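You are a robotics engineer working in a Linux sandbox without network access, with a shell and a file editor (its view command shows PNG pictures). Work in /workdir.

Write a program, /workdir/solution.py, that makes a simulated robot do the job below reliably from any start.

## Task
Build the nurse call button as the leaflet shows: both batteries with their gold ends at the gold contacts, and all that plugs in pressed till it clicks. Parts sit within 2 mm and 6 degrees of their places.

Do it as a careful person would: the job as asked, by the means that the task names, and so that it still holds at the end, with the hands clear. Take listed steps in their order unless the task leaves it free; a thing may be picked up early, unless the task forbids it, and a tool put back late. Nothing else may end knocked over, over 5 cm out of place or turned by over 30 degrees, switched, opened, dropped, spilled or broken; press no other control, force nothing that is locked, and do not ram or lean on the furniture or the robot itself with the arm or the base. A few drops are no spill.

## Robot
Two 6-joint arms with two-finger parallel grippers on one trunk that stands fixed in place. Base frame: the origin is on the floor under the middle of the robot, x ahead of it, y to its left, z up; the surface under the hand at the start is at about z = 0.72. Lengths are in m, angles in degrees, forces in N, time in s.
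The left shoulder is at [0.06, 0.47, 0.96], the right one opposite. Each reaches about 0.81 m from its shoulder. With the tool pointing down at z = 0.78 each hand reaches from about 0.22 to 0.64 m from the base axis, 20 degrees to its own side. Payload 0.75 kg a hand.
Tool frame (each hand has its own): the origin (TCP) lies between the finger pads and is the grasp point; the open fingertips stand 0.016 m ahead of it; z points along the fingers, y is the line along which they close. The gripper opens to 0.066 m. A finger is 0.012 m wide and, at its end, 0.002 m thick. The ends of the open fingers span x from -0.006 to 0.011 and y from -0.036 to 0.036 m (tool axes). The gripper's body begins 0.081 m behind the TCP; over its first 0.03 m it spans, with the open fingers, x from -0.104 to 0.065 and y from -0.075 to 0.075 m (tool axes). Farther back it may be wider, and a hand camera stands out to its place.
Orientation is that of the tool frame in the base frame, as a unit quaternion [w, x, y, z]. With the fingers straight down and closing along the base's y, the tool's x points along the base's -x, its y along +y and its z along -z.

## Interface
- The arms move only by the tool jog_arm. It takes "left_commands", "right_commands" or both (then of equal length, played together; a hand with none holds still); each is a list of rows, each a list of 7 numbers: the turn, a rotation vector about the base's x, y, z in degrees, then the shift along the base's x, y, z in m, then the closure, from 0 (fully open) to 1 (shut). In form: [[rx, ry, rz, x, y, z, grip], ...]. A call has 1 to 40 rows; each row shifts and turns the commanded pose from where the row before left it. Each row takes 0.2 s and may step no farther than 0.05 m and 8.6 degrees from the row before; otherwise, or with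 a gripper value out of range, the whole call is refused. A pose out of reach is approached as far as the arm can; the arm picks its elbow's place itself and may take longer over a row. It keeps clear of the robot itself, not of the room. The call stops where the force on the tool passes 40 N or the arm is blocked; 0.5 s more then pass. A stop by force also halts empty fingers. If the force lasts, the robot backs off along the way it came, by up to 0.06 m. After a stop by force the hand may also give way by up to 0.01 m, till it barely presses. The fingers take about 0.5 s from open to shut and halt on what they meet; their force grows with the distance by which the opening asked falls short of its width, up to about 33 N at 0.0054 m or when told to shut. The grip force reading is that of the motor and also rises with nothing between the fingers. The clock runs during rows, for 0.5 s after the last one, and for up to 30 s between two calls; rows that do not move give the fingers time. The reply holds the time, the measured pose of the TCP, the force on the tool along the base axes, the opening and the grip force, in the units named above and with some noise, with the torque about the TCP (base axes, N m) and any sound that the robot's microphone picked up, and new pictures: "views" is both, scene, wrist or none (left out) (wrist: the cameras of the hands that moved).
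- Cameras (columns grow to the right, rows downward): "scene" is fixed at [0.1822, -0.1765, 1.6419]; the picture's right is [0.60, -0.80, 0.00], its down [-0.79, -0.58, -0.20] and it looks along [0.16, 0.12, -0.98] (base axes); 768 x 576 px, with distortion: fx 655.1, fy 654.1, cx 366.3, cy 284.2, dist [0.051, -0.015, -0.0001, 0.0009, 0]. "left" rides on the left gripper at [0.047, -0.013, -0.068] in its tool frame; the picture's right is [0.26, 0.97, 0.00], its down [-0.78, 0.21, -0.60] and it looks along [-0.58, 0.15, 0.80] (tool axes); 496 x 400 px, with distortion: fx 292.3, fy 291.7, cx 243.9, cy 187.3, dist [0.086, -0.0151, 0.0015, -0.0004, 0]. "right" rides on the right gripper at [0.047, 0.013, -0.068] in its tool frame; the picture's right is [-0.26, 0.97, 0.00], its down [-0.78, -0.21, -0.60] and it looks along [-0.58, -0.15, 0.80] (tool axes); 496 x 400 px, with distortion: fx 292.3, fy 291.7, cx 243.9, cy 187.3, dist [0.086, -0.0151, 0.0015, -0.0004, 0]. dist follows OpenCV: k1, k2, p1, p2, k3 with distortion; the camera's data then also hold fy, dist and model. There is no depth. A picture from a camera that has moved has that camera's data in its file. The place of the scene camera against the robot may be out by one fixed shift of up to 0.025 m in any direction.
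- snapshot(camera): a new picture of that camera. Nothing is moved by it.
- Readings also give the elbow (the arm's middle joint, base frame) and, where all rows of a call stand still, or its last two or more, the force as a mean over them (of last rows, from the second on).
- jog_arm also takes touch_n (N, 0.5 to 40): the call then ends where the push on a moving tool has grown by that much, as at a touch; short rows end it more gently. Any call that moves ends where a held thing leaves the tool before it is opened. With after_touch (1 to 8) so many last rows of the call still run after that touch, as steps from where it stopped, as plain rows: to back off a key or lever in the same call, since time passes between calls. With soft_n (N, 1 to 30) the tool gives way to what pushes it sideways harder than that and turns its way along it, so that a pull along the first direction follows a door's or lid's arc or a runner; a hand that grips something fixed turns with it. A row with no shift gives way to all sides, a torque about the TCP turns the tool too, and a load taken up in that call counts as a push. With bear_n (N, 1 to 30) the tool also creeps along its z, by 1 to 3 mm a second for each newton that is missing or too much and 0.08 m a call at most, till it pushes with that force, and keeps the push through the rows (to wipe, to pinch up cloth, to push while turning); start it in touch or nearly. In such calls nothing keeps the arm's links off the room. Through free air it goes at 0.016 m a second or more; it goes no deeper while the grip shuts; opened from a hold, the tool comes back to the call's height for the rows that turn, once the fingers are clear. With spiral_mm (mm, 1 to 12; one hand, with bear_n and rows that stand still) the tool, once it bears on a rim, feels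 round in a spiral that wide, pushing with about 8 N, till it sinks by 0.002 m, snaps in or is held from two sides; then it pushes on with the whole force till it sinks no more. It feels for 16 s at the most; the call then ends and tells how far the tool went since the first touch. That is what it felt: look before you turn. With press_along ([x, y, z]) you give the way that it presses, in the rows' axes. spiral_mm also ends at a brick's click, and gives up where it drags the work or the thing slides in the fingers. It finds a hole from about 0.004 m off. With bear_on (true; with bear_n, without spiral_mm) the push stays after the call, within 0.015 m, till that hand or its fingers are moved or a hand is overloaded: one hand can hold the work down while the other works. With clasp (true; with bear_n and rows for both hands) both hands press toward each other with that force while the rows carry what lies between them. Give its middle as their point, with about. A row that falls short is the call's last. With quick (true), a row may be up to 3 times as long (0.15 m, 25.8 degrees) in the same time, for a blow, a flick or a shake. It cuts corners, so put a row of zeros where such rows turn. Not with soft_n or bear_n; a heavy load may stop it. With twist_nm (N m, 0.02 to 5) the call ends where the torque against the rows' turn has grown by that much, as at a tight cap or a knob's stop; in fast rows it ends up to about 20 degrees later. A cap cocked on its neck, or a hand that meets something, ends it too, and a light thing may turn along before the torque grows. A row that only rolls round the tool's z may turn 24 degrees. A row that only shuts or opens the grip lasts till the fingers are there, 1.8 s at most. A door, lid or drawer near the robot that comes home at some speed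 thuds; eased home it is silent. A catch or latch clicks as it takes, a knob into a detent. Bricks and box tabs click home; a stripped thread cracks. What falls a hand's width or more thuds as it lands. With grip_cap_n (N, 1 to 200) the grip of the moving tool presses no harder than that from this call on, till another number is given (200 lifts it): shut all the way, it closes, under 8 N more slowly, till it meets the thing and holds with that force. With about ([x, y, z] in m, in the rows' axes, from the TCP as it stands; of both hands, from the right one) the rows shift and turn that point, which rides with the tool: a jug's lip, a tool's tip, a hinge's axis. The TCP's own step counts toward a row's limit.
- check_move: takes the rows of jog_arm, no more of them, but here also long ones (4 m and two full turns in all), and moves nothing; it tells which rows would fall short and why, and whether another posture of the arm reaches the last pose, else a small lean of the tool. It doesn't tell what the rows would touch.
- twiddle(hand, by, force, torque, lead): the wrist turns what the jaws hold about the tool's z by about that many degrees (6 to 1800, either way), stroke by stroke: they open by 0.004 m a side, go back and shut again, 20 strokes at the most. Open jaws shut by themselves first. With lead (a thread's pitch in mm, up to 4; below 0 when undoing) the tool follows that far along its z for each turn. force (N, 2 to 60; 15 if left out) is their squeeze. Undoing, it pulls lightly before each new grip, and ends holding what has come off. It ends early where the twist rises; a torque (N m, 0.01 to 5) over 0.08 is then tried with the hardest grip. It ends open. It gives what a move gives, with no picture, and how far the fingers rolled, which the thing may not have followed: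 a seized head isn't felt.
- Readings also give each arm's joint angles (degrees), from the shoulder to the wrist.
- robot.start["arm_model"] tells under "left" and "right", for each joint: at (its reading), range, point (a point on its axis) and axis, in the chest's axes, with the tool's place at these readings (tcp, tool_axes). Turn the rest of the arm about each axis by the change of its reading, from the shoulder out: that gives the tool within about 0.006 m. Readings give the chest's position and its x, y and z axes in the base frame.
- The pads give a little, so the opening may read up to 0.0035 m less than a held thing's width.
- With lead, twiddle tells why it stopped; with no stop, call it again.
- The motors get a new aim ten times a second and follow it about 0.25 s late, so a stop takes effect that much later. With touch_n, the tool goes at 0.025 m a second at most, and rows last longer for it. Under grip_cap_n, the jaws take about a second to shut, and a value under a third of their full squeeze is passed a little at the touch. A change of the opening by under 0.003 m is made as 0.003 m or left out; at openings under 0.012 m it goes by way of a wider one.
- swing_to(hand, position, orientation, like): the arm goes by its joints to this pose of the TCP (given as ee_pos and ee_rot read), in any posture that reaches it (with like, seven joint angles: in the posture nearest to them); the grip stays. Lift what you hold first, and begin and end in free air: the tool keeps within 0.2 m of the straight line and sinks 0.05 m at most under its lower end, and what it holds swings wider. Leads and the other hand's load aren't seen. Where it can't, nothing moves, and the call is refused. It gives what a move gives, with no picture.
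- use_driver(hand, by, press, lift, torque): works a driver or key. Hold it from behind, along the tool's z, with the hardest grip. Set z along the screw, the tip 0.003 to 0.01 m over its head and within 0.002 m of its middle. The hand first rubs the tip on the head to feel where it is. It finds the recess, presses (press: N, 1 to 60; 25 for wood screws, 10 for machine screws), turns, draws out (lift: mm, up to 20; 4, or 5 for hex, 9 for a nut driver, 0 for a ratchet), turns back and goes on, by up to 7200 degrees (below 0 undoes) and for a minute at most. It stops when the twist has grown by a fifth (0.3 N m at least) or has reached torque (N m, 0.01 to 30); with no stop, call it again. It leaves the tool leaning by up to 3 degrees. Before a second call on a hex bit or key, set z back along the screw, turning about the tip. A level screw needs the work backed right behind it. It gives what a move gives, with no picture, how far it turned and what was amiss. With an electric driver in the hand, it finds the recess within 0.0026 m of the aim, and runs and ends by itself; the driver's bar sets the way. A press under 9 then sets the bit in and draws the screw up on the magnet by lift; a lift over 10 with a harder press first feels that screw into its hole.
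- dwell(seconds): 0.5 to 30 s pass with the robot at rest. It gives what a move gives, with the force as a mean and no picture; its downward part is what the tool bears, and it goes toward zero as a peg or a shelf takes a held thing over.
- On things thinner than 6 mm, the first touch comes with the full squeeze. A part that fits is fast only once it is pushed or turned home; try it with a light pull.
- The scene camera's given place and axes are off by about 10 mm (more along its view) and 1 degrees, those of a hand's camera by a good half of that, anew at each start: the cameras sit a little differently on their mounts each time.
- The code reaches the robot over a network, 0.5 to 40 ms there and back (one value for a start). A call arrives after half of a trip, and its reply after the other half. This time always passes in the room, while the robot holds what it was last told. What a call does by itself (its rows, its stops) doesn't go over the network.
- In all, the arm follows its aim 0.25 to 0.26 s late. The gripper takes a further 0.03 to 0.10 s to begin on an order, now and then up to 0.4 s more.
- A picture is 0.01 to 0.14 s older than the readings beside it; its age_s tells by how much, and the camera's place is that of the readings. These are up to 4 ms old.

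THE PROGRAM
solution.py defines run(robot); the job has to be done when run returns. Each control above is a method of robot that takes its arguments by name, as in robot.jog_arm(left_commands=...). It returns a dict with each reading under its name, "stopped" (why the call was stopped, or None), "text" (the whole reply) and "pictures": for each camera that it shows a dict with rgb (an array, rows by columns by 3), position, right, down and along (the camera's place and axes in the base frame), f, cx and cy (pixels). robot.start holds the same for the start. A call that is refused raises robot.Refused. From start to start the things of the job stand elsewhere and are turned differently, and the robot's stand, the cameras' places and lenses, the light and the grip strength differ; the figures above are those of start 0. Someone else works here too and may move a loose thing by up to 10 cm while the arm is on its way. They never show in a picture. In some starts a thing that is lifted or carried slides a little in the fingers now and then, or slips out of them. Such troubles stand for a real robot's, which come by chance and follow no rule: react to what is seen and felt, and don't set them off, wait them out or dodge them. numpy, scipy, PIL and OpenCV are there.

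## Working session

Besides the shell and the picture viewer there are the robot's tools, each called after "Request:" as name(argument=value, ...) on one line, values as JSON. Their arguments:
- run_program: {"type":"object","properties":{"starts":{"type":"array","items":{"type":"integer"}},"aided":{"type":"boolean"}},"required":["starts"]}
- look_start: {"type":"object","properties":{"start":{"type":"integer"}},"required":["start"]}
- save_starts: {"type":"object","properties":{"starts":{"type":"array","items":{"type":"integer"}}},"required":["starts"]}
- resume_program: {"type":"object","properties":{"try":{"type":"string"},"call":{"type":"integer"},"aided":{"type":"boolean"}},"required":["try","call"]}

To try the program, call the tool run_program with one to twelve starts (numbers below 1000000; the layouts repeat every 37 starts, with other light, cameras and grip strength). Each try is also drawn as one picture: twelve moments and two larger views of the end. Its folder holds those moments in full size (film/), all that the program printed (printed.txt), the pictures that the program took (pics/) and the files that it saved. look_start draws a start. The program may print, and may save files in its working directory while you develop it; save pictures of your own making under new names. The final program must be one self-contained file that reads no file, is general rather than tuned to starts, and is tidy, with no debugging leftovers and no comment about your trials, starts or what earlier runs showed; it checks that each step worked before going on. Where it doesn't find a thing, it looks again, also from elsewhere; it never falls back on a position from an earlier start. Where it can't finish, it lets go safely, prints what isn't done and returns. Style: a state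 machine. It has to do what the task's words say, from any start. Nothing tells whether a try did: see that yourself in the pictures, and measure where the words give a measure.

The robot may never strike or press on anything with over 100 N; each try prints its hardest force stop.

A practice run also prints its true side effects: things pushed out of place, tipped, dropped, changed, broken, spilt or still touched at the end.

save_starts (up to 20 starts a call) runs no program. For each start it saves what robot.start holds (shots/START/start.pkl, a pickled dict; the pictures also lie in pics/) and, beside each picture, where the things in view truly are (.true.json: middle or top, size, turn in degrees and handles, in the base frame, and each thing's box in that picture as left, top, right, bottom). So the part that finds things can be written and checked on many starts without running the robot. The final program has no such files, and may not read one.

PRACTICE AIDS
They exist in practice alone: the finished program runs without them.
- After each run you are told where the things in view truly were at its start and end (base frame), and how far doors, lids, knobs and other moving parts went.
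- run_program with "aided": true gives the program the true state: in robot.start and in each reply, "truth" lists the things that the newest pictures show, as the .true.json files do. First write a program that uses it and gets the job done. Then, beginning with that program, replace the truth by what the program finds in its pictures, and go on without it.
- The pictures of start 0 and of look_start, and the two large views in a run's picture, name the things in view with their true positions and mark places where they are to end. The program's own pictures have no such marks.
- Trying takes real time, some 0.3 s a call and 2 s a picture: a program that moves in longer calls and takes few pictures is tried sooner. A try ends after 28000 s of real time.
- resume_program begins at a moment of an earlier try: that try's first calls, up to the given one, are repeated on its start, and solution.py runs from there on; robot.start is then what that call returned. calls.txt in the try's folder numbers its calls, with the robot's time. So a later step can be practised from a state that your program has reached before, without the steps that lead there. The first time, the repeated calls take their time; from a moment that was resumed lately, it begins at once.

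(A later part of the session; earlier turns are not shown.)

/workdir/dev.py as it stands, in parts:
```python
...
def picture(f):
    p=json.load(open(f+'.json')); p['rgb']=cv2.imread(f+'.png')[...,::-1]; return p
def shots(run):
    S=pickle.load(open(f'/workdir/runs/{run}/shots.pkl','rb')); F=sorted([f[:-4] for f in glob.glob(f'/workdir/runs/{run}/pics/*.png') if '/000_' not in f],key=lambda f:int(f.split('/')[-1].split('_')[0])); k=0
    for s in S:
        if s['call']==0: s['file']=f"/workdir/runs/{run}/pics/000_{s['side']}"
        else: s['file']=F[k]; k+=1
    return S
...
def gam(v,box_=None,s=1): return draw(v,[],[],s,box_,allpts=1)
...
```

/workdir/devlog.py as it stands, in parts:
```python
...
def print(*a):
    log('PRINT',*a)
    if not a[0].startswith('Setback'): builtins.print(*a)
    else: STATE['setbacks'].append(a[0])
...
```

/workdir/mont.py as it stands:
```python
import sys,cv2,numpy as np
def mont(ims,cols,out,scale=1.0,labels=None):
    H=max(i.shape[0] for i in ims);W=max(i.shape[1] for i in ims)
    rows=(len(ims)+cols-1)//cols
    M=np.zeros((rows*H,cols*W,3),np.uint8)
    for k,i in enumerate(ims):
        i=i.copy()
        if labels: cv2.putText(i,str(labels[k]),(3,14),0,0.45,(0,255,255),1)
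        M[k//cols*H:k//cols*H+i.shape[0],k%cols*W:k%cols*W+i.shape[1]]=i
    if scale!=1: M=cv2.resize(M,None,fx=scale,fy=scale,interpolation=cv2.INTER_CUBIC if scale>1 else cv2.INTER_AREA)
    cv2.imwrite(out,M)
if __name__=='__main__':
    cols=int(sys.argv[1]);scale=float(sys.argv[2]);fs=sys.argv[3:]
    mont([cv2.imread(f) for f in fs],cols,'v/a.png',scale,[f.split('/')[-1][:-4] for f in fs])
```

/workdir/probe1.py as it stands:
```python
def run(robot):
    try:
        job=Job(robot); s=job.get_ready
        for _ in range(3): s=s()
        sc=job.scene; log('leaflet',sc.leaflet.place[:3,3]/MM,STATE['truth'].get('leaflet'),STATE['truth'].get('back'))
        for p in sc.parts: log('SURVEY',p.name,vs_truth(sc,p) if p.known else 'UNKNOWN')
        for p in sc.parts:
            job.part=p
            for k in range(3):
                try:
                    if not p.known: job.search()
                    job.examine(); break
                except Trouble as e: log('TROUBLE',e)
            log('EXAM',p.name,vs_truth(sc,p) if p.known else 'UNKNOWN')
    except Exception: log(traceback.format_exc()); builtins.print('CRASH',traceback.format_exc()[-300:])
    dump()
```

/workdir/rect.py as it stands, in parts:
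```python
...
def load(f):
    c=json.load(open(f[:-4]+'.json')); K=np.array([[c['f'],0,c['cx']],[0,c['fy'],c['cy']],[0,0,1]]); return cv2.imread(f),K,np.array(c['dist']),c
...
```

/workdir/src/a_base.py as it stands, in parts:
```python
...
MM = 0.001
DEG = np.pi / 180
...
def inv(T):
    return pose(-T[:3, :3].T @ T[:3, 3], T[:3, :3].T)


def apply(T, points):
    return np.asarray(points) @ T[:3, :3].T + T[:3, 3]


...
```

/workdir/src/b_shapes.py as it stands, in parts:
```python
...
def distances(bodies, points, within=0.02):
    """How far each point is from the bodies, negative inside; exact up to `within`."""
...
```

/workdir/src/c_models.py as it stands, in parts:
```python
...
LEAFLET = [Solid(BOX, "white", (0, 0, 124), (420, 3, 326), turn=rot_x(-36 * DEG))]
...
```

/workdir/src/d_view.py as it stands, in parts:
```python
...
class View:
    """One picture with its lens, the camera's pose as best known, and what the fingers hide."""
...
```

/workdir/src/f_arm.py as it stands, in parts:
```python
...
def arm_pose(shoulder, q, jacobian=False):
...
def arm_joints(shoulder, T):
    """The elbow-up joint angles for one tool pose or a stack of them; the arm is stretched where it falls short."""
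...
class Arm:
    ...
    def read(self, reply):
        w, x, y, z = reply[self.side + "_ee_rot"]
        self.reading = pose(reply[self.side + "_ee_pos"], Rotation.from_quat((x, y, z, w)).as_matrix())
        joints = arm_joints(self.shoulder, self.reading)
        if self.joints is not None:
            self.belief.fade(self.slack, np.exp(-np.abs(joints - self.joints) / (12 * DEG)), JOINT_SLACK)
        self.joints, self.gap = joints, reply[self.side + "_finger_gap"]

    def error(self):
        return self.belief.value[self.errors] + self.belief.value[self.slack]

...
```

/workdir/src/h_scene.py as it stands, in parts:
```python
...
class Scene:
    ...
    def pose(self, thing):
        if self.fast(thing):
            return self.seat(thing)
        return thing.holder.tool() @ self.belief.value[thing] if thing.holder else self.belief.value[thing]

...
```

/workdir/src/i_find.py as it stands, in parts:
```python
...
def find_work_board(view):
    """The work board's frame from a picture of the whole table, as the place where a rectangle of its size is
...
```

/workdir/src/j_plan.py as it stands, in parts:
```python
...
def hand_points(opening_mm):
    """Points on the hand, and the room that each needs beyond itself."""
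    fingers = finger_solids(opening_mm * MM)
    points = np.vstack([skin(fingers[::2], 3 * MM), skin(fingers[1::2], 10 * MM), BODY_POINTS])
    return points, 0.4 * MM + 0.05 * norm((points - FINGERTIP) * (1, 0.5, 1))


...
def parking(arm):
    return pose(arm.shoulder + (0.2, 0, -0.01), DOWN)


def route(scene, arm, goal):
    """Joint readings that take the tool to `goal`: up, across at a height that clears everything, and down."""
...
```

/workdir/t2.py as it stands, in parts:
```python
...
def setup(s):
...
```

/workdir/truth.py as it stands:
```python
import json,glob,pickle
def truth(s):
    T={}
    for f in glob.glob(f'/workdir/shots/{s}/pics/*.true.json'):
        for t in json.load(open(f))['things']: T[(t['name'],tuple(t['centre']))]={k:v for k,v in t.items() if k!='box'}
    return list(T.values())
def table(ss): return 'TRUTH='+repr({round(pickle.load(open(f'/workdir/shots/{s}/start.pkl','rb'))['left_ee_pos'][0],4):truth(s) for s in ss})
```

```bash
cd /workdir && cut -c1-190 runs/012_start7/log.txt | head -90; grep -E "SURVEY|EXAM|leaflet|TROUBLE" runs/012_start7/log.txt | cut -c1-250
```

```text
   0 - get_ready None left #0 cpu 1   
   0    fingers left True
   2    fingers right True
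   4 - find_board None left #2 cpu 1   
   4 - survey None left #3 cpu 1   
   9    fingers left True
   9    v2 work board ok 92/93 s2.6 [ -7.2   8.  -10.7] [-0.5  2.6 -1.3]
   9    v2 back ok 26/26 s1.0 [-0.8  0.1 -0.5] [-0.  -0.  -0.1]
   9     id0 circuit board [2] merit 2.16 odd 0.00 sure 0 U[-185.    35.9   12. ] tilt 1 yaw -0 | err [-0.   0.9 -0. ] tilt 0 yaw 0 0.5s
   9     id1 battery [2] merit -0.83 odd 0.00 sure 1 U[-152.6  -53.2    5.2] tilt 1 yaw -136 | err [-287.6  -25.2   -1.8] tilt 9 yaw -48 0.2s
   9     id2 battery [2] merit -0.83 odd 0.00 sure 1 U[-152.6  -53.2    5.2] tilt 1 yaw -136 | err [-287.6  -25.2   -1.8] tilt 9 yaw -48 0.2s
   9     id3 switch [2] merit 1.54 odd 0.00 sure 1 U[-153.8  -54.4    5.1] tilt 1 yaw 125 | err [ 0.2  0.6 -1.9] tilt 0 yaw -140 0.2s
   9     id4 buzzer [2] merit -0.84 odd 0.10 sure 1 U[-322.7 -171.9   -5.2] tilt 90 yaw 51 | err [-210.7 -103.9  -11.2] tilt 0 yaw -34 0.2s
   9     id5 buzzer [2] merit 1.32 odd 0.00 sure 1 U[-111.7  -67.5    4.6] tilt 1 yaw 91 | err [ 0.3  0.5 -1.4] tilt 0 yaw -34 0.1s
   9     id6 lamp [2] merit 1.50 odd 0.10 sure 1 U[-324.7 -173.5   -6.6] tilt 89 yaw 147 | err [-2.7 -1.5 -3.6] tilt 90 yaw -40 0.2s
   9     id7 radio [2] merit 1.98 odd 0.10 sure 0 U[-239.9 -200.    -0.3] tilt 79 yaw 39 | err [-1.9 -1.   2.7] tilt 90 yaw 102 0.2s
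  13    fingers left True
  13    v3 work board ok 80/80 s2.2 [ 3.9 -2.4  2.5] [-0.1 -0.2 -0.1]
  13    v3 back ok 104/104 s1.0 [-0.2 -0.2 -0.2] [ 0.1 -0.  -0.3]
  13     id8 circuit board [3] merit 2.22 odd 0.00 sure 0 U[-185.5   36.2   12. ] tilt 1 yaw 0 | err [-0.5  1.2 -0. ] tilt 0 yaw 0 0.4s
  13     id9 switch [3] merit 1.75 odd 0.00 sure 1 U[-154.3  -54.     5.1] tilt 1 yaw 133 | err [-0.3  1.  -1.9] tilt 0 yaw -140 0.2s
  13     id10 buzzer [3] merit 1.59 odd 0.00 sure 1 U[-111.9  -67.5    4.6] tilt 0 yaw 90 | err [ 0.1  0.5 -1.4] tilt 0 yaw -34 0.1s
  13     id11 radio [3] merit 2.03 odd 0.10 sure 1 U[-240.1 -200.2   -2.1] tilt 89 yaw -141 | err [-2.1 -1.2  0.9] tilt 90 yaw 102 0.2s
  13     id12 cover [3] merit 1.27 odd 0.00 sure 1 U[   1.3 -120.2   12.8] tilt 1 yaw 0 | err [ 1.3 -0.2 -0.2] tilt 0 yaw 0 0.2s
  13     id13 lamp [3] merit -0.06 odd 0.00 sure 0 U[-241.4 -190.4    4.7] tilt 2 yaw 90 | err [ 80.6 -18.4   7.7] tilt 90 yaw -40 0.1s
  13     id14 lamp [3] merit 0.05 odd 0.10 sure 0 U[-125.8 -191.6    4.9] tilt 88 yaw 2 | err [196.2 -19.6   7.9] tilt 90 yaw -40 0.2s
  13     id15 lamp [3] merit -0.08 odd 0.10 sure 0 U[-160.6 -191.8    4.5] tilt 88 yaw 1 | err [161.4 -19.8   7.5] tilt 90 yaw -40 0.2s
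  19    v4 work board ok 24/28 s1.1 [ 1.7 -0.   0.8] [-0.  -0.1  0.1]
  19    v4 back ok 112/112 s2.3 [-1.6 -3.6  1.5] [-0.3  0.   0.1]
  19     id16 circuit board [4] merit 2.07 odd 0.00 sure 0 U[-186.8   35.3   12.1] tilt 1 yaw 0 | err [-1.8  0.3  0.1] tilt 0 yaw 0 0.3s
  19     id17 switch [4] merit 2.00 odd 0.00 sure 1 U[-156.3  -56.     5.4] tilt 1 yaw 131 | err [-2.3 -1.  -1.6] tilt 0 yaw -140 0.2s
  19     id18 buzzer [4] none 0.0s
  19     id19 buzzer [4] none 0.0s
  19     id20 buzzer [4] merit -0.44 odd 0.10 sure 1 U[-245.2  137.5   -2.6] tilt 90 yaw 0 | err [-133.2  205.5   -8.6] tilt 0 yaw -34 0.1s
  19     id21 lamp [4] none 0.0s
  19     id22 lamp [4] none 0.0s
  19     id23 lamp [4] merit 0.50 odd 0.10 sure 1 U[-244.2  135.9   -4. ] tilt 90 yaw 37 | err [ 77.8 307.9  -1. ] tilt 90 yaw -40 0.1s
  19     id24 radio [4] merit -0.40 odd 0.00 sure 1 U[ -11.6 -112.9   31.7] tilt 0 yaw 141 | err [226.4  86.1  34.7] tilt 90 yaw 102 0.2s
  19     id25 radio [4] merit 0.99 odd 0.35 sure 0 U[-238.9  132.3    0.3] tilt 69 yaw -48 | err [ -0.9 331.3   3.3] tilt 90 yaw 102 0.2s
  19     id26 radio [4] none 0.0s
  32    fingers right True
  32    v5 work board ok 82/84 s2.3 [-0.8  7.1 12.7] [ 3.3  2.  -2.1]
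  32    v5 back ok 19/19 s1.0 [-1.1  0.6  0.7] [ 0.1 -0.2  0.1]
  32     id27 battery [5] merit 1.62 odd 0.00 sure 1 U[134.4 -27.3   7.8] tilt 1 yaw -47 | err [-0.6  0.7  0.8] tilt 9 yaw -48 0.2s
  32     id28 battery [5] merit 1.54 odd 0.00 sure 0 U[ 231.3 -176.1    3.8] tilt 3 yaw 106 | err [ 1.3 -1.1 -3.2] tilt 9 yaw 105 0.2s
  32     id29 key [5] merit 2.66 odd 0.00 sure 1 U[238.    6.5  10.6] tilt 1 yaw 91 | err [0.  0.5 2.6] tilt 0 yaw 165 0.2s
  32     id30 lamp [5] merit -0.91 odd 0.10 sure 1 U[ 332.9 -212.3   -0.5] tilt 90 yaw 180 | err [654.9 -40.3   2.5] tilt 90 yaw -40 0.2s
  32     id31 lamp [5] merit -0.85 odd 0.10 sure 0 U[ 240.1 -192.5   10.4] tilt 89 yaw 107 | err [562.1 -20.5  13.4] tilt 90 yaw -40 0.2s
  35    fingers right True
  35    v6 work board ok 73/73 s0.8 [ 0.2 -0.4  0.9] [-0.  -0.2 -0. ]
  35    v6 back ok 113/123 s1.9 [-0.7 -0.  -0.8] [-0.2  0.   0.3]
  35     id32 battery [6] merit 1.72 odd 0.00 sure 1 U[134.3 -27.3   7.7] tilt 1 yaw -47 | err [-0.7  0.7  0.7] tilt 9 yaw -48 0.2s
  35     id33 key [6] merit 2.62 odd 0.00 sure 1 U[237.4   5.3  10.6] tilt 1 yaw 91 | err [-0.6 -0.7  2.6] tilt 0 yaw 165 0.2s
  35     id34 switch [6] merit -0.78 odd 0.25 sure 0 U[ 112.4 -213.3   -0. ] tilt 25 yaw 180 | err [ 266.4 -158.3   -7. ] tilt 0 yaw -140 0.2s
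  35     id35 switch [6] merit -0.74 odd 0.00 sure 1 U[273.4  38.9   9.5] tilt 1 yaw 91 | err [427.4  93.9   2.5] tilt 0 yaw -140 0.2s
  35     id36 buzzer [6] merit 0.23 odd 0.10 sure 1 U[ 114.7 -214.3   -1.2] tilt 91 yaw -90 | err [ 226.7 -146.3   -7.2] tilt 0 yaw -34 0.2s
  35     id37 buzzer [6] merit -1.17 odd 0.10 sure 0 U[  83.5 -186.2    7.8] tilt 90 yaw -115 | err [ 195.5 -118.2    1.8] tilt 0 yaw -34 0.1s
  35     id38 buzzer [6] merit -0.22 odd 0.10 sure 1 U[272.8  33.1  10.5] tilt 90 yaw 171 | err [384.8 101.1   4.5] tilt 0 yaw -34 0.1s
  35     id39 lamp [6] merit 0.44 odd 0.10 sure 0 U[  84.4 -190.     6.5] tilt 85 yaw -1 | err [406.4 -18.    9.5] tilt 90 yaw -40 0.2s
  35     id40 lamp [6] none 0.0s
  35     id41 radio [6] merit 1.12 odd 0.10 sure 0 U[  86.9 -189.1    1.2] tilt 101 yaw -91 | err [324.9   9.9   4.2] tilt 90 yaw 102 0.2s
  40    v7 work board ok 16/20 s0.5 [-0.1 -0.4  0. ] [-0.1  0.  -0.1]
  40    v7 back ok 351/396 s1.3 [-0.4  0.7 -0.2] [0.  0.  0.2]
  40     id42 battery [7] merit 1.72 odd 0.00 sure 1 U[134.6 -27.5   7.6] tilt 1 yaw -47 | err [-0.4  0.5  0.6] tilt 9 yaw -48 0.2s
  40     id43 switch [7] merit -1.68 odd 0.25 sure 0 U[-25.5 -78.3  29.9] tilt 41 yaw 131 | err [128.5 -23.3  22.9] tilt 0 yaw -140 0.2s
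  40     id44 buzzer [7] merit -0.90 odd 0.35 sure 0 U[-26.1 -82.1  29.8] tilt 68 yaw -2 | err [ 85.9 -14.1  23.8] tilt 0 yaw -34 0.2s
  40     id45 buzzer [7] merit -0.80 odd 0.10 sure 0 U[ 40.3 -21.2  22.6] tilt 89 yaw -91 | err [152.3  46.8  16.6] tilt 0 yaw -34 0.2s
  40     id46 buzzer [7] merit -0.69 odd 0.10 sure 0 U[  7.7 -93.2   2.8] tilt 103 yaw 176 | err [119.7 -25.2  -3.2] tilt 0 yaw -34 0.2s
  40     id47 lamp [7] merit 0.28 odd 0.00 sure 0 U[ 50.5 -13.5  19.3] tilt 3 yaw 90 | err [372.5 158.5  22.3] tilt 90 yaw -40 0.2s
  40     id48 lamp [7] merit 0.34 odd 0.10 sure 0 U[57.3 20.7 13.9] tilt 87 yaw 128 | err [379.3 192.7  16.9] tilt 90 yaw -40 0.2s
  40     id49 lamp [7] merit 0.00 odd 0.10 sure 0 U[52.6 12.  16.7] tilt 89 yaw 149 | err [374.6 184.   19.7] tilt 90 yaw -40 0.2s
  40     id50 radio [7] merit 0.66 odd 0.00 sure 0 U[ 61.  -22.7   8.6] tilt 1 yaw -90 | err [299.  176.3  11.6] tilt 90 yaw 102 0.3s
  40 leaflet [  0. 187.   0.] [{'name': 'call button leaflet', 'centre': [0.745, 0.015, 0.853], 'size': [0.42, 0.193, 0.265], 'yaw': -90.0, 'tilt': 0, 'foot_top_z': [0.72, 0.985]}] [{'name':
  40 SURVEY circuit board U[-186.5   36.    12.2] tilt 1 yaw 0 | err [-1.5  1.   0.2] tilt 0 yaw 0
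  40 SURVEY buzzer U[-112.   -66.6    4.6] tilt 0 yaw 89 | err [ 0.   1.4 -1.4] tilt 0 yaw -34
  40 SURVEY lamp U[-324.9 -172.    -6.7] tilt 89 yaw 147 | err [-2.9 -0.  -3.7] tilt 90 yaw -40
  40 SURVEY radio U[  86.8 -189.2    1.2] tilt 101 yaw -91 | err [324.8   9.8   4.2] tilt 90 yaw 102
  40 SURVEY switch U[-156.3  -55.4    5.4] tilt 1 yaw 131 | err [-2.3 -0.4 -1.6] tilt 0 yaw -140
  40 SURVEY battery U[134.6 -27.5   7.6] tilt 1 yaw -47 | err [-0.4  0.5  0.6] tilt 9 yaw -48
  40 SURVEY battery U[ 230.8 -176.6    3.8] tilt 3 yaw 106 | err [ 0.8 -1.6 -3.2] tilt 9 yaw 105
  40 SURVEY cover U[   1.  -119.7   12.8] tilt 1 yaw -0 | err [ 1.   0.3 -0.2] tilt 0 yaw 0
  40 SURVEY lens UNKNOWN
  40 SURVEY key U[237.5   5.1  10.7] tilt 1 yaw 90 | err [-0.5 -0.9  2.7] tilt 0 yaw 165
  40 - examine circuit board right #16 cpu 12   
  55    v8 work board ok 36/44 s1.9 [ 0.3 -2.3  1.6] [-0.4  0.4 -0. ]
  55     id51 circuit board [8] merit 2.27 odd 0.00 sure 0 U[-185.2   35.4   10.5] tilt 0 yaw -0 | err [-0.2  0.4 -1.5] tilt 0 yaw 0 0.3s
  55     id52 switch [8] merit 1.17 odd 0.00 sure 1 U[-154.5  -55.3    5.2] tilt 0 yaw 129 | err [-0.5 -0.3 -1.8] tilt 0 yaw -140 0.2s
  55     id53 battery [8] merit 0.44 odd 0.00 sure 1 U[-210.4  138.1   -3.2] tilt 1 yaw -118 | err [-345.4  166.1  -10.2] tilt 9 yaw -48 0.2s
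  55     id54 battery [8] none 0.0s
  55     id55 battery [8] merit 0.44 odd 0.00 sure 1 U[-210.4  138.1   -3.2] tilt 1 yaw -118 | err [-345.4  166.1  -10.2] tilt 9 yaw -48 0.2s
  40 leaflet [  0. 187.   0.] [{'name': 'call button leaflet', 'centre': [0.745, 0.015, 0.853], 'size': [0.42, 0.193, 0.265], 'yaw': -90.0, 'tilt': 0, 'foot_top_z': [0.72, 0.985]}] [{'name': 'call unit back', 'centre': [0.56, 0.015, 0.739], 'size': [
  40 SURVEY circuit board U[-186.5   36.    12.2] tilt 1 yaw 0 | err [-1.5  1.   0.2] tilt 0 yaw 0
  40 SURVEY buzzer U[-112.   -66.6    4.6] tilt 0 yaw 89 | err [ 0.   1.4 -1.4] tilt 0 yaw -34
  40 SURVEY lamp U[-324.9 -172.    -6.7] tilt 89 yaw 147 | err [-2.9 -0.  -3.7] tilt 90 yaw -40
  40 SURVEY radio U[  86.8 -189.2    1.2] tilt 101 yaw -91 | err [324.8   9.8   4.2] tilt 90 yaw 102
  40 SURVEY switch U[-156.3  -55.4    5.4] tilt 1 yaw 131 | err [-2.3 -0.4 -1.6] tilt 0 yaw -140
  40 SURVEY battery U[134.6 -27.5   7.6] tilt 1 yaw -47 | err [-0.4  0.5  0.6] tilt 9 yaw -48
  40 SURVEY battery U[ 230.8 -176.6    3.8] tilt 3 yaw 106 | err [ 0.8 -1.6 -3.2] tilt 9 yaw 105
  40 SURVEY cover U[   1.  -119.7   12.8] tilt 1 yaw -0 | err [ 1.   0.3 -0.2] tilt 0 yaw 0
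  40 SURVEY lens UNKNOWN
  40 SURVEY key U[237.5   5.1  10.7] tilt 1 yaw 90 | err [-0.5 -0.9  2.7] tilt 0 yaw 165
  65 EXAM circuit board U[-185.4   35.5   12.9] tilt 0 yaw -0 | err [-0.4  0.5  0.9] tilt 0 yaw 0
  68 EXAM buzzer U[-112.1  -67.8    5.7] tilt 1 yaw 90 | err [-0.1  0.2 -0.3] tilt 0 yaw -34
  86 EXAM lamp U[-322.4 -172.    -1.6] tilt 90 yaw 138 | err [-0.4 -0.   1.4] tilt 90 yaw -40
  90 TROUBLE the radio is not where it was
  98 TROUBLE the radio is not where it was
 121 TROUBLE it is not clear how the radio lies
 121 EXAM radio U[ 51.9 -23.4   4.7] tilt 92 yaw -78 | err [289.9 175.6   7.7] tilt 90 yaw 102
 133 EXAM switch U[-154.   -54.8    6.5] tilt 1 yaw 130 | err [ 0.   0.2 -0.5] tilt 0 yaw -140
 146 EXAM battery U[134.7 -27.6   5.7] tilt 1 yaw -47 | err [-0.3  0.4 -1.3] tilt 9 yaw -48
 161 EXAM battery U[ 231.3 -177.5    5.4] tilt 1 yaw 105 | err [ 1.3 -2.5 -1.6] tilt 9 yaw 105
 164 EXAM cover U[  -0.2 -120.6   12.5] tilt 0 yaw 0 | err [-0.2 -0.6 -0.5] tilt 0 yaw 0
 189 EXAM lens U[ -29.5 -186.     6.6] tilt 2 yaw 89 | err [-0.5 -3.  -1.4] tilt 0 yaw -175
 206 EXAM key U[238.5   5.3   8.5] tilt 0 yaw 91 | err [ 0.5 -0.7  0.5] tilt 0 yaw 165
```

```bash
cd /workdir && sed -i 's/^FOUND, CERTAIN = .*/FOUND, CERTAIN = 0.85, 1.5/' src/i_find.py && cat src/[a-y]_*.py devlog.py probe1.py > solution.py
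```

```text
(no output)
```

Request:
run_program(starts=[1,25,29,32,33,11,15,26], aided=true)

```text
start 1: the program ran to its end; ended at 277 s after 86 calls; force stops 0; side effects: none; picture: runs/013_start1/film.png
truly, at the start (base frame, m): circuit board middle [0.545, 0.05, 0.741], turned -90.0 degrees; signal lamp middle [0.454, 0.066, 0.736], turned -160.0 degrees; round buzzer middle [0.449, -0.115, 0.735], turned -100.0 degrees; push switch middle [0.418, 0.032, 0.736], turned 164.0 degrees; radio module middle [0.318, -0.11, 0.731], turned 90.0 degrees; battery cell middle [0.491, -0.331, 0.736], turned 62.0 degrees; battery cell middle [0.341, -0.381, 0.736], turned -133.0 degrees; call unit cover middle [0.39, -0.135, 0.742], turned -90.0 degrees; round call key middle [0.418, -0.295, 0.737], turned 139.0 degrees; lamp lens middle [0.332, -0.181, 0.737], turned 65.0 degrees; purple work board middle [0.46, -0.135, 0.728], turned -90.0 degrees; call unit back middle [0.51, -0.135, 0.739], turned -90.0 degrees
truly, at the end (base frame, m): circuit board middle [0.545, 0.05, 0.741], turned -90.0 degrees; signal lamp middle [0.454, 0.066, 0.736], turned -160.0 degrees; round buzzer middle [0.449, -0.115, 0.735], turned -100.0 degrees; push switch middle [0.418, 0.032, 0.736], turned 164.0 degrees; radio module middle [0.318, -0.11, 0.731], turned 90.0 degrees; battery cell middle [0.491, -0.331, 0.736], turned 62.0 degrees; battery cell middle [0.341, -0.381, 0.736], turned -133.0 degrees; call unit cover middle [0.39, -0.135, 0.742], turned -90.0 degrees; round call key middle [0.418, -0.295, 0.737], turned 139.0 degrees; lamp lens middle [0.332, -0.181, 0.737], turned 65.0 degrees; purple work board middle [0.46, -0.135, 0.728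], turned -90.0 degrees; call unit back middle [0.51, -0.135, 0.739], turned -90.0 degrees; call button leaflet middle [0.695, -0.135, 0.853], turned -90.0 degrees
calls 86 pics 41 real 350 cpu 86 setbacks 0

start 25: the program ran to its end; ended at 24 s after 10 calls; force stops 1, the hardest at 40 N; side effects: none; picture: runs/013_start25/film.png
truly, at the start (base frame, m): circuit board middle [0.385, 0.173, 0.741], turned -45.0 degrees; signal lamp middle [0.288, 0.056, 0.736], turned 139.0 degrees; round buzzer middle [0.338, 0.044, 0.735], turned 126.0 degrees; push switch middle [0.411, 0.015, 0.736], turned 81.0 degrees; radio module middle [0.293, -0.06, 0.726], turned -89.0 degrees; battery cell middle [0.681, -0.135, 0.736], turned 168.0 degrees; battery cell middle [0.545, -0.124, 0.736], turned -94.0 degrees; call unit cover middle [0.407, -0.067, 0.742], turned -45.0 degrees; round call key middle [0.443, -0.211, 0.733], turned 3.0 degrees; lamp lens middle [0.565, -0.296, 0.737], turned -146.0 degrees; purple work board middle [0.456, -0.018, 0.728], turned -45.0 degrees; call unit back middle [0.491, 0.018, 0.739], turned -45.0 degrees; call button leaflet middle [0.628, 0.146, 0.853], turned -45.0 degrees
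truly, at the end (base frame, m): circuit board middle [0.385, 0.173, 0.741], turned -45.0 degrees; signal lamp middle [0.288, 0.056, 0.736], turned 139.0 degrees; round buzzer middle [0.338, 0.044, 0.735], turned 126.0 degrees; push switch middle [0.411, 0.015, 0.736], turned 81.0 degrees; radio module middle [0.293, -0.06, 0.726], turned -89.0 degrees; battery cell middle [0.681, -0.135, 0.736], turned 168.0 degrees; battery cell middle [0.545, -0.124, 0.736], turned -94.0 degrees; call unit cover middle [0.407, -0.067, 0.742], turned -45.0 degrees; round call key middle [0.443, -0.211, 0.733], turned 3.0 degrees; lamp lens middle [0.565, -0.296, 0.737], turned -146.0 degrees; call button leaflet middle [0.632, 0.152, 0.853], turned -45.0 degrees; call unit back middle [0.491, 0.018, 0.739], turned -45.0 degrees; purple work board middle [0.456, -0.018, 0.728], turned -45.0 degrees
CRASH irst:first + 40]}))
    ~~~~~~~~~^^^^^^^^^^^^^^^^^^^^^^^^^^^^^^^^^^^^^^^^^^^^^^^^^^^^^^^^^^^^^^^^^^^^^^^^^^^^^^^^^^^^^^^^^^^^^
  File "solution.py", line 718, in heed
    raise Trouble(f"the {self.side} arm " + ("fell short" if short else "was stopped"))
<run_path>.Trouble: the left arm was stopped

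calls 10 pics 5 real 37 cpu 9 setbacks 0

start 29: the program ran to its end; ended at 159 s after 52 calls; force stops 0; side effects: none; picture: runs/013_start29/film.png
truly, at the start (base frame, m): circuit board middle [0.545, 0.2, 0.741], turned -90.0 degrees; signal lamp middle [0.354, 0.28, 0.736], turned 123.0 degrees; round buzzer middle [0.491, 0.138, 0.735], turned -57.0 degrees; push switch middle [0.49, 0.195, 0.736], turned -87.0 degrees; radio module middle [0.312, 0.028, 0.726], turned 66.0 degrees; battery cell middle [0.373, -0.218, 0.736], turned 163.0 degrees; battery cell middle [0.523, -0.234, 0.736], turned -149.0 degrees; call unit cover middle [0.388, 0.062, 0.742], turned -96.0 degrees; round call key middle [0.35, -0.154, 0.737], turned -177.0 degrees; lamp lens middle [0.441, -0.206, 0.737], turned -54.0 degrees; purple work board middle [0.46, 0.015, 0.728], turned -90.0 degrees; call unit back middle [0.51, 0.015, 0.739], turned -90.0 degrees; call button leaflet middle [0.695, 0.015, 0.853], turned -90.0 degrees
truly, at the end (base frame, m): circuit board middle [0.545, 0.2, 0.741], turned -90.0 degrees; round buzzer middle [0.491, 0.138, 0.735], turned -57.0 degrees; push switch middle [0.49, 0.195, 0.736], turned -87.0 degrees; radio module middle [0.312, 0.028, 0.726], turned 66.0 degrees; battery cell middle [0.373, -0.218, 0.736], turned 163.0 degrees; battery cell middle [0.523, -0.234, 0.736], turned -149.0 degrees; call unit cover middle [0.388, 0.062, 0.742], turned -96.0 degrees; round call key middle [0.35, -0.154, 0.737], turned -177.0 degrees; lamp lens middle [0.441, -0.206, 0.737], turned -54.0 degrees; purple work board middle [0.46, 0.015, 0.728], turned -90.0 degrees; call unit back middle [0.51, 0.015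, 0.739], turned -90.0 degrees; call button leaflet middle [0.695, 0.015, 0.853], turned -90.0 degrees
calls 52 pics 25 real 204 cpu 54 setbacks 0

start 32: the program ran to its end; ended at 4 s after 3 calls; force stops 0; side effects: none; picture: runs/013_start32/film.png
truly, at the start (base frame, m): circuit board middle [0.595, 0.15, 0.741], turned -90.0 degrees; signal lamp middle [0.572, 0.075, 0.736], turned 155.0 degrees; round buzzer middle [0.504, 0.126, 0.735], turned 98.0 degrees; push switch middle [0.51, 0.155, 0.736], turned -90.0 degrees; radio module middle [0.355, 0.136, 0.726], turned 1.0 degrees; battery cell middle [0.56, -0.212, 0.736], turned 48.0 degrees; battery cell middle [0.502, -0.237, 0.736], turned 139.0 degrees; call unit cover middle [0.427, -0.02, 0.742], turned -60.0 degrees; round call key middle [0.365, -0.305, 0.733], turned -108.0 degrees; lamp lens middle [0.399, -0.144, 0.737], turned -146.0 degrees; purple work board middle [0.51, -0.035, 0.728], turned -90.0 degrees; call unit back middle [0.56, -0.035, 0.739], turned -90.0 degrees
truly, at the end (base frame, m): circuit board middle [0.595, 0.15, 0.741], turned -90.0 degrees; signal lamp middle [0.572, 0.075, 0.736], turned 155.0 degrees; round buzzer middle [0.504, 0.126, 0.735], turned 98.0 degrees; push switch middle [0.51, 0.155, 0.736], turned -90.0 degrees; radio module middle [0.355, 0.136, 0.726], turned 1.0 degrees; call unit cover middle [0.427, -0.02, 0.742], turned -60.0 degrees; round call key middle [0.365, -0.305, 0.733], turned -108.0 degrees
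CRASH                                                                                                             ~^^^^^^
  File "solution.py", line 1500, in find_board
    raise Trouble(f"the {camera} camera does not show the work board")
<run_path>.Trouble: the scene camera does not show the work board

calls 3 pics 2 real 6 cpu 1 setbacks 0

start 33: the program ran to its end; ended at 222 s after 76 calls; force stops 0; side effects: none; picture: runs/013_start33/film.png
truly, at the start (base frame, m): circuit board middle [0.495, 0.05, 0.741], turned -90.0 degrees; signal lamp middle [0.478, -0.023, 0.736], turned -140.0 degrees; round buzzer middle [0.402, -0.061, 0.735], turned 54.0 degrees; push switch middle [0.431, 0.007, 0.736], turned -13.0 degrees; radio module middle [0.267, 0.039, 0.726], turned -52.0 degrees; battery cell middle [0.456, -0.322, 0.736], turned -1.0 degrees; battery cell middle [0.418, -0.378, 0.736], turned -161.0 degrees; call unit cover middle [0.34, -0.135, 0.742], turned -90.0 degrees; round call key middle [0.264, -0.092, 0.733], turned -79.0 degrees; lamp lens middle [0.435, -0.273, 0.737], turned 154.0 degrees; call unit back middle [0.46, -0.135, 0.739], turned -90.0 degrees; purple work board middle [0.41, -0.135, 0.728], turned -90.0 degrees; call button leaflet middle [0.645, -0.135, 0.853], turned -90.0 degrees
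truly, at the end (base frame, m): circuit board middle [0.495, 0.05, 0.741], turned -90.0 degrees; signal lamp middle [0.478, -0.023, 0.736], turned -140.0 degrees; round buzzer middle [0.402, -0.061, 0.735], turned 54.0 degrees; push switch middle [0.431, 0.007, 0.736], turned -13.0 degrees; radio module middle [0.267, 0.039, 0.726], turned -52.0 degrees; battery cell middle [0.456, -0.322, 0.736], turned -1.0 degrees; battery cell middle [0.418, -0.378, 0.736], turned -161.0 degrees; call unit cover middle [0.34, -0.135, 0.742], turned -90.0 degrees; round call key middle [0.264, -0.092, 0.733], turned -79.0 degrees; lamp lens middle [0.435, -0.273, 0.737], turned 154.0 degrees; purple work board middle [0.41, -0.135, 0.728], turned -90.0 degrees; call unit back middle [0.46, -0.135, 0.739], turned -90.0 degrees; call button leaflet middle [0.645, -0.141, 0.853], turned -90.0 degrees
calls 76 pics 36 real 298 cpu 80 setbacks 0

start 11: the program ran to its end; ended at 4 s after 3 calls; force stops 0; side effects: none; picture: runs/013_start11/film.png
truly, at the start (base frame, m): circuit board middle [0.545, 0.15, 0.741], turned -90.0 degrees; signal lamp middle [0.316, 0.045, 0.726], turned -93.0 degrees; round buzzer middle [0.445, -0.026, 0.735], turned 92.0 degrees; push switch middle [0.468, 0.125, 0.736], turned 116.0 degrees; radio module middle [0.487, 0.222, 0.735], turned -113.0 degrees; battery cell middle [0.516, -0.17, 0.736], turned 150.0 degrees; battery cell middle [0.559, -0.262, 0.736], turned 2.0 degrees; call unit cover middle [0.39, -0.035, 0.742], turned -90.0 degrees; round call key middle [0.451, -0.185, 0.737], turned 21.0 degrees; lamp lens middle [0.325, -0.371, 0.729], turned 177.0 degrees; purple work board middle [0.46,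 -0.035, 0.728], turned -90.0 degrees; call unit back middle [0.51, -0.035, 0.739], turned -90.0 degrees; call button leaflet middle [0.695, -0.035, 0.853], turned -90.0 degrees
truly, at the end (base frame, m): circuit board middle [0.545, 0.15, 0.741], turned -90.0 degrees; signal lamp middle [0.316, 0.045, 0.726], turned -93.0 degrees; round buzzer middle [0.445, -0.026, 0.735], turned 92.0 degrees; push switch middle [0.468, 0.125, 0.736], turned 116.0 degrees; radio module middle [0.487, 0.222, 0.735], turned -113.0 degrees; battery cell middle [0.516, -0.17, 0.736], turned 150.0 degrees; call unit cover middle [0.39, -0.035, 0.742], turned -90.0 degrees; round call key middle [0.451, -0.185, 0.737], turned 21.0 degrees; lamp lens middle [0.325, -0.371, 0.729], turned 177.0 degrees
CRASH                                                                                                             ~^^^^^^
  File "solution.py", line 1500, in find_board
    raise Trouble(f"the {camera} camera does not show the work board")
<run_path>.Trouble: the scene camera does not show the work board

calls 3 pics 2 real 6 cpu 1 setbacks 0

start 15: the program ran to its end; ended at 255 s after 80 calls; force stops 0; side effects: none; picture: runs/013_start15/film.png
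truly, at the start (base frame, m): circuit board middle [0.545, 0.25, 0.741], turned -90.0 degrees; signal lamp middle [0.316, 0.315, 0.727], turned -130.0 degrees; round buzzer middle [0.441, 0.211, 0.735], turned -23.0 degrees; push switch middle [0.503, 0.232, 0.736], turned 39.0 degrees; radio module middle [0.374, 0.143, 0.735], turned 10.0 degrees; battery cell middle [0.549, -0.066, 0.736], turned 44.0 degrees; battery cell middle [0.475, -0.154, 0.736], turned 92.0 degrees; call unit cover middle [0.408, -0.08, 0.742], turned 82.0 degrees; round call key middle [0.334, -0.215, 0.737], turned 121.0 degrees; lamp lens middle [0.305, 0.155, 0.73], turned -69.0 degrees; purple work board middle [0.46, 0.065, 0.728], turned -90.0 degrees; call unit back middle [0.51, 0.065, 0.739], turned -90.0 degrees; call button leaflet middle [0.695, 0.065, 0.853], turned -90.0 degrees
truly, at the end (base frame, m): circuit board middle [0.545, 0.25, 0.741], turned -90.0 degrees; signal lamp middle [0.316, 0.315, 0.727], turned -130.0 degrees; round buzzer middle [0.405, 0.159, 0.735], turned -16.0 degrees; push switch middle [0.503, 0.232, 0.736], turned 39.0 degrees; radio module middle [0.374, 0.143, 0.735], turned 10.0 degrees; battery cell middle [0.55, -0.067, 0.736], turned 44.0 degrees; battery cell middle [0.476, -0.154, 0.736], turned 92.0 degrees; call unit cover middle [0.408, -0.08, 0.742], turned 82.0 degrees; round call key middle [0.334, -0.215, 0.737], turned 121.0 degrees; lamp lens middle [0.305, 0.155, 0.73], turned -69.0 degrees; purple work board middle [0.46, 0.065, 0.728], turned -90.0 degrees; call unit back middle [0.51, 0.065, 0.739], turned -90.0 degrees; call button leaflet middle [0.695, 0.065, 0.853], turned -90.0 degrees
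calls 80 pics 39 real 314 cpu 91 setbacks 0

start 26: the program ran to its end; ended at 260 s after 84 calls; force stops 0; side effects: none; picture: runs/013_start26/film.png
truly, at the start (base frame, m): circuit board middle [0.545, 0.2, 0.741], turned -90.0 degrees; signal lamp middle [0.351, 0.313, 0.727], turned 134.0 degrees; round buzzer middle [0.455, 0.047, 0.735], turned 83.0 degrees; push switch middle [0.421, 0.165, 0.736], turned 83.0 degrees; radio module middle [0.343, 0.133, 0.735], turned 121.0 degrees; battery cell middle [0.537, -0.13, 0.737], turned 116.0 degrees; battery cell middle [0.526, -0.217, 0.736], turned 14.0 degrees; call unit cover middle [0.387, -0.083, 0.742], turned 75.0 degrees; round call key middle [0.315, -0.219, 0.733], turned -51.0 degrees; lamp lens middle [0.609, -0.22, 0.729], turned -88.0 degrees; purple work board middle [0.46, 0.015, 0.728], turned -90.0 degrees; call unit back middle [0.51, 0.015, 0.739], turned -90.0 degrees; call button leaflet middle [0.698, 0.03, 0.853], turned -89.0 degrees
truly, at the end (base frame, m): circuit board middle [0.545, 0.2, 0.741], turned -90.0 degrees; round buzzer middle [0.455, 0.047, 0.735], turned 83.0 degrees; push switch middle [0.421, 0.165, 0.736], turned 83.0 degrees; radio module middle [0.343, 0.133, 0.735], turned 121.0 degrees; battery cell middle [0.537, -0.13, 0.737], turned 116.0 degrees; battery cell middle [0.526, -0.217, 0.736], turned 14.0 degrees; call unit cover middle [0.387, -0.083, 0.742], turned 75.0 degrees; round call key middle [0.315, -0.219, 0.733], turned -51.0 degrees; lamp lens middle [0.609, -0.22, 0.729], turned -88.0 degrees; purple work board middle [0.46, 0.015, 0.728], turned -90.0 degrees; call unit back middle [0.51, 0.015, 0.739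], turned -90.0 degrees
calls 84 pics 40 real 325 cpu 75 setbacks 0
```

```bash
cd /workdir && rm -f v/a.png; cut -c1-170 runs/013_start25/log.txt | grep -vE " id[0-9]" | head -24; ls runs/013_start25/film runs/013_start32/pics; python3 - <<'E'
from dev import *
ims=[]
for r in ('013_start32','013_start11'):
    f=sorted(glob.glob(f'runs/{r}/pics/*_scene.png'))[-1][:-4]; v=View(picture(f)); ims.append(gam(v))
    print(find_work_board(v))
F=sorted(glob.glob('runs/013_start25/film/*.png'))
ims+=[cv2.resize(cv2.imread(f),(768,576)) for f in (F[len(F)//2],F[-1])]
mont(ims,2,'v/a.png',.8)
E
```

```text
   0 - get_ready None left #0 cpu 1   
   0    fingers left True
   2    fingers right True
   5 - find_board None left #2 cpu 1   
   5 - survey None left #3 cpu 2   
   9    fingers left True
   9    v2 work board ok 95/97 s3.6 [ -7.2  -7.2 -18.4] [ 2.7 -2.4 -5.1]
   9    v2 back ok 23/23 s4.3 [-4.2 -0.6 -2. ] [0.4 0.3 0. ]
  15    fingers left True
  15    v3 work board ok 54/54 s1.9 [ 2.   0.6 -1.4] [-0.4 -0.3  0.1]
  15    v3 back ok 247/249 s2.2 [ 1.4 -0.2 -0.7] [-0.5  0.4  0.3]
  20    v4 work board ok 16/16 s1.8 [1.3 1.9 0.5] [-0.  -0.  -0.2]
  20    v4 back ok 262/286 s1.5 [-0.6  0.7 -1.4] [0.3 0.  0. ]
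  24    #10 stopped in row 14 (left hand): the force on the tool passed its limit at 40 N (the readings are from after the stop); the commanded pose is now the measured o
  24 Traceback (most recent call last):
  File "solution.py", line 1880, in run
    for _ in range(3): s=s()
                         ~^^
  File "solution.py", line 1868, in g
    p=self.part; log('==' if name in('next_part','finish') else '-',name,p and p.name,self.arm.side,'#%d'%STATE['calls'],'cpu %.0f'%time.process_time(),vs_truth(self.scen
                                                                                                                                                                          
  File "solution.py", line 1510, in survey
    view = self.observe(apply(scene.pose(scene.mat), (side * x, y, 0)), distance, arms=[arm], tries=30)
  File "solution.py", line 1737, in observe
runs/013_start25/film:
00_0s.png
01_0s.png
02_5s.png
03_5s.png
04_5s.png
05_15s.png
06_15s.png
07_24s.png
08_24s.png
09_24s.png
10_24s.png
11_24s.png

runs/013_start32/pics:
000_left.json
000_left.png
000_right.json
000_right.png
000_scene.json
000_scene.png
003_scene.json
003_scene.png
None
None
```

View /workdir/v/a.png

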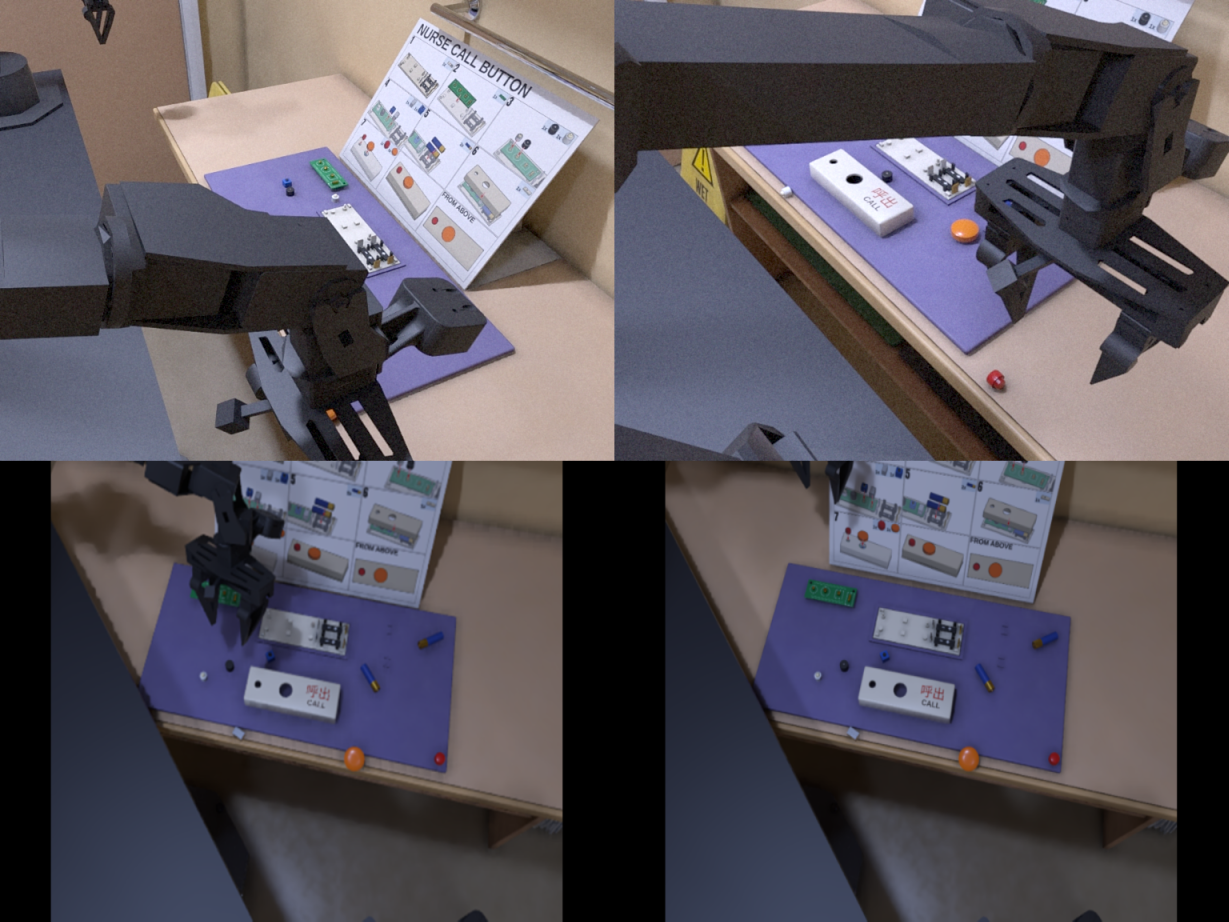

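```bash
cd /workdir && cat > t3.py <<'E'
exec(open('t2.py').read().split("if __name__")[0])
S,I=pickle.load(open('runs/013_start25/shots.pkl','rb')); s=S[4]
job=setup(25); sc=job.scene; arm=job.rig.arms[0]; arm.joints=s['joints']; sc.belief.value[arm.errors]=arm_joints(arm.shoulder,s['tool'])-s['joints']
print(sc.belief.value[arm.errors]/DEG, (inv(s['poses'][0])@s['poses'][1])[:3,3], sc.leaflet.place[:3,3])
U=sc.pose(sc.mat); pts=hand_points(66)[0]
for k,q in enumerate(route(sc,arm,parking(arm))):
    T=arm_pose(arm.shoulder,q+arm.error()); P=apply(T,pts); print(k,q/DEG,apply(inv(U),T[:3,3])/MM,'%.0f'%(distances([(LEAFLET,sc.pose(sc.leaflet))],P,.2).min()/MM),'maxy %.0f'%(apply(inv(U),P)[:,1].max()/MM))
E
python3 t3.py; grep -vE " id[0-9]" runs/013_start33/log.txt | grep -E "#|leaflet|TROUB" | cut -c1-150 | head -30
```

```text
[ 1.18 -1.08 -0.33 -3.38  0.83 -2.23] [0.   0.19 0.  ] [0.01 0.19 0.  ]
0 [-38.72  52.55  54.2  -19.39  65.32 -75.29] [-25.88  21.94 108.06] 46 maxy 165
1 [-38.72  52.55  54.2  -19.39  65.32 -75.29] [-25.88  21.94 108.06] 46 maxy 165
2 [-37.16  49.3   57.67 -18.45  65.46 -72.06] [-36.77  39.39 120.87] 41 maxy 180
3 [-35.6   46.04  61.13 -17.5   65.6  -68.83] [-49.    56.1  133.24] 37 maxy 194
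4 [-34.03  42.79  64.6  -16.55  65.74 -65.6 ] [-62.5   72.02 145.11] 33 maxy 209
5 [-32.47  39.54  68.07 -15.6   65.88 -62.37] [-77.21  87.07 156.44] 29 maxy 223
6 [-30.9   36.29  71.54 -14.65  66.02 -59.14] [-93.03 101.19 167.19] 26 maxy 236
7 [-29.34  33.04  75.   -13.7   66.15 -55.91] [-109.9   114.31  177.31] 24 maxy 247
8 [-27.77  29.79  78.47 -12.75  66.29 -52.68] [-127.71  126.38  186.77] 22 maxy 258
9 [-26.21  26.53  81.94 -11.8   66.43 -49.45] [-146.4   137.36  195.53] 20 maxy 267
10 [-24.64  23.28  85.41 -10.85  66.57 -46.22] [-165.85  147.2   203.56] 20 maxy 275
11 [-23.08  20.03  88.88  -9.9   66.71 -42.99] [-185.97  155.89  210.81] 23 maxy 282
12 [-21.51  16.78  92.34  -8.95  66.85 -39.76] [-206.67  163.38  217.28] 32 maxy 287
13 [-19.95  13.53  95.81  -8.01  66.99 -36.53] [-227.84  169.68  222.92] 43 maxy 291
14 [-18.39  10.27  99.28  -7.06  67.13 -33.3 ] [-249.38  174.77  227.72] 53 maxy 294
15 [-16.82   7.02 102.75  -6.11  67.27 -30.07] [-271.19  178.65  231.65] 63 maxy 296
16 [-15.26   3.77 106.22  -5.16  67.41 -26.84] [-293.17  181.33  234.7 ] 72 maxy 296
17 [-13.69   0.52 109.68  -4.21  67.55 -23.61] [-315.22  182.82  236.84] 85 maxy 295
18 [-12.13  -2.73 113.15  -3.26  67.68 -20.38] [-337.25  183.15  238.08] 98 maxy 293
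19 [-10.56  -5.98 116.62  -2.31  67.82 -17.15] [-359.15  182.36  238.4 ] 113 maxy 289
20 [ -9.    -9.24 120.09  -1.36  67.96 -13.92] [-380.83  180.47  237.79] 128 maxy 285
21 [ -7.43 -12.49 123.56  -0.41  68.1  -10.69] [-402.22  177.53  236.25] 144 maxy 279
22 [ -5.87 -15.74 127.02   0.54  68.24  -7.46] [-423.21  173.59  233.79] 159 maxy 272
23 [ -4.31 -18.99 130.49   1.49  68.38  -4.23] [-443.74  168.72  230.41] 175 maxy 265
24 [ -2.74 -22.24 133.96   2.43  68.52  -1.  ] [-463.72  162.97  226.11] 191 maxy 256
25 [ -1.18 -25.5  137.43   3.38  68.66   2.23] [-483.1   156.41  220.9 ] 200 maxy 247
   0 - get_ready None left #0 cpu 1   
   4 - find_board None left #2 cpu 1   
   4 - survey None left #3 cpu 1   
  41 leaflet [  0. 187.   0.] [{'name': 'call button leaflet', 'centre': [0.645, -0.135, 0.853], 'size': [0.42, 0.193, 0.265], 'yaw': -90.0, 'tilt': 0
  41 - examine circuit board right #16 cpu 14   
  72 - examine buzzer right #24 cpu 18   
  76 - examine lamp right #26 cpu 20   
  81 - examine radio right #28 cpu 22   
 102 TROUBLE it is not clear how the radio lies
 102 - examine radio left #35 cpu 24   
 104 TROUBLE the radio is not where it was
 104 - examine radio left #37 cpu 28   
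 110 TROUBLE the radio is not where it was
 110 - examine switch left #39 cpu 30   
 116 TROUBLE the switch is not where it was
 116 - search switch left #41 cpu 32   
 162 TROUBLE the switch is nowhere to be seen
 162 - search switch right #56 cpu 54   
 172 - examine switch right #60 cpu 60   
 179 - examine battery right #62 cpu 62   
 186 - examine battery right #64 cpu 65   
 190 - examine cover right #66 cpu 68   
 196 - examine lens right #68 cpu 73   
 203 - examine key right #70 cpu 76   
```

```bash
cd /workdir && rm -f v/a.png; python3 - <<'E'
from dev import *
ims=[gam(View(picture(f'shots/{s}/pics/000_scene'))) for s in (25,5,32,11)]
mont(ims,2,'v/a.png',.8)
E
```

```text
(no output)
```

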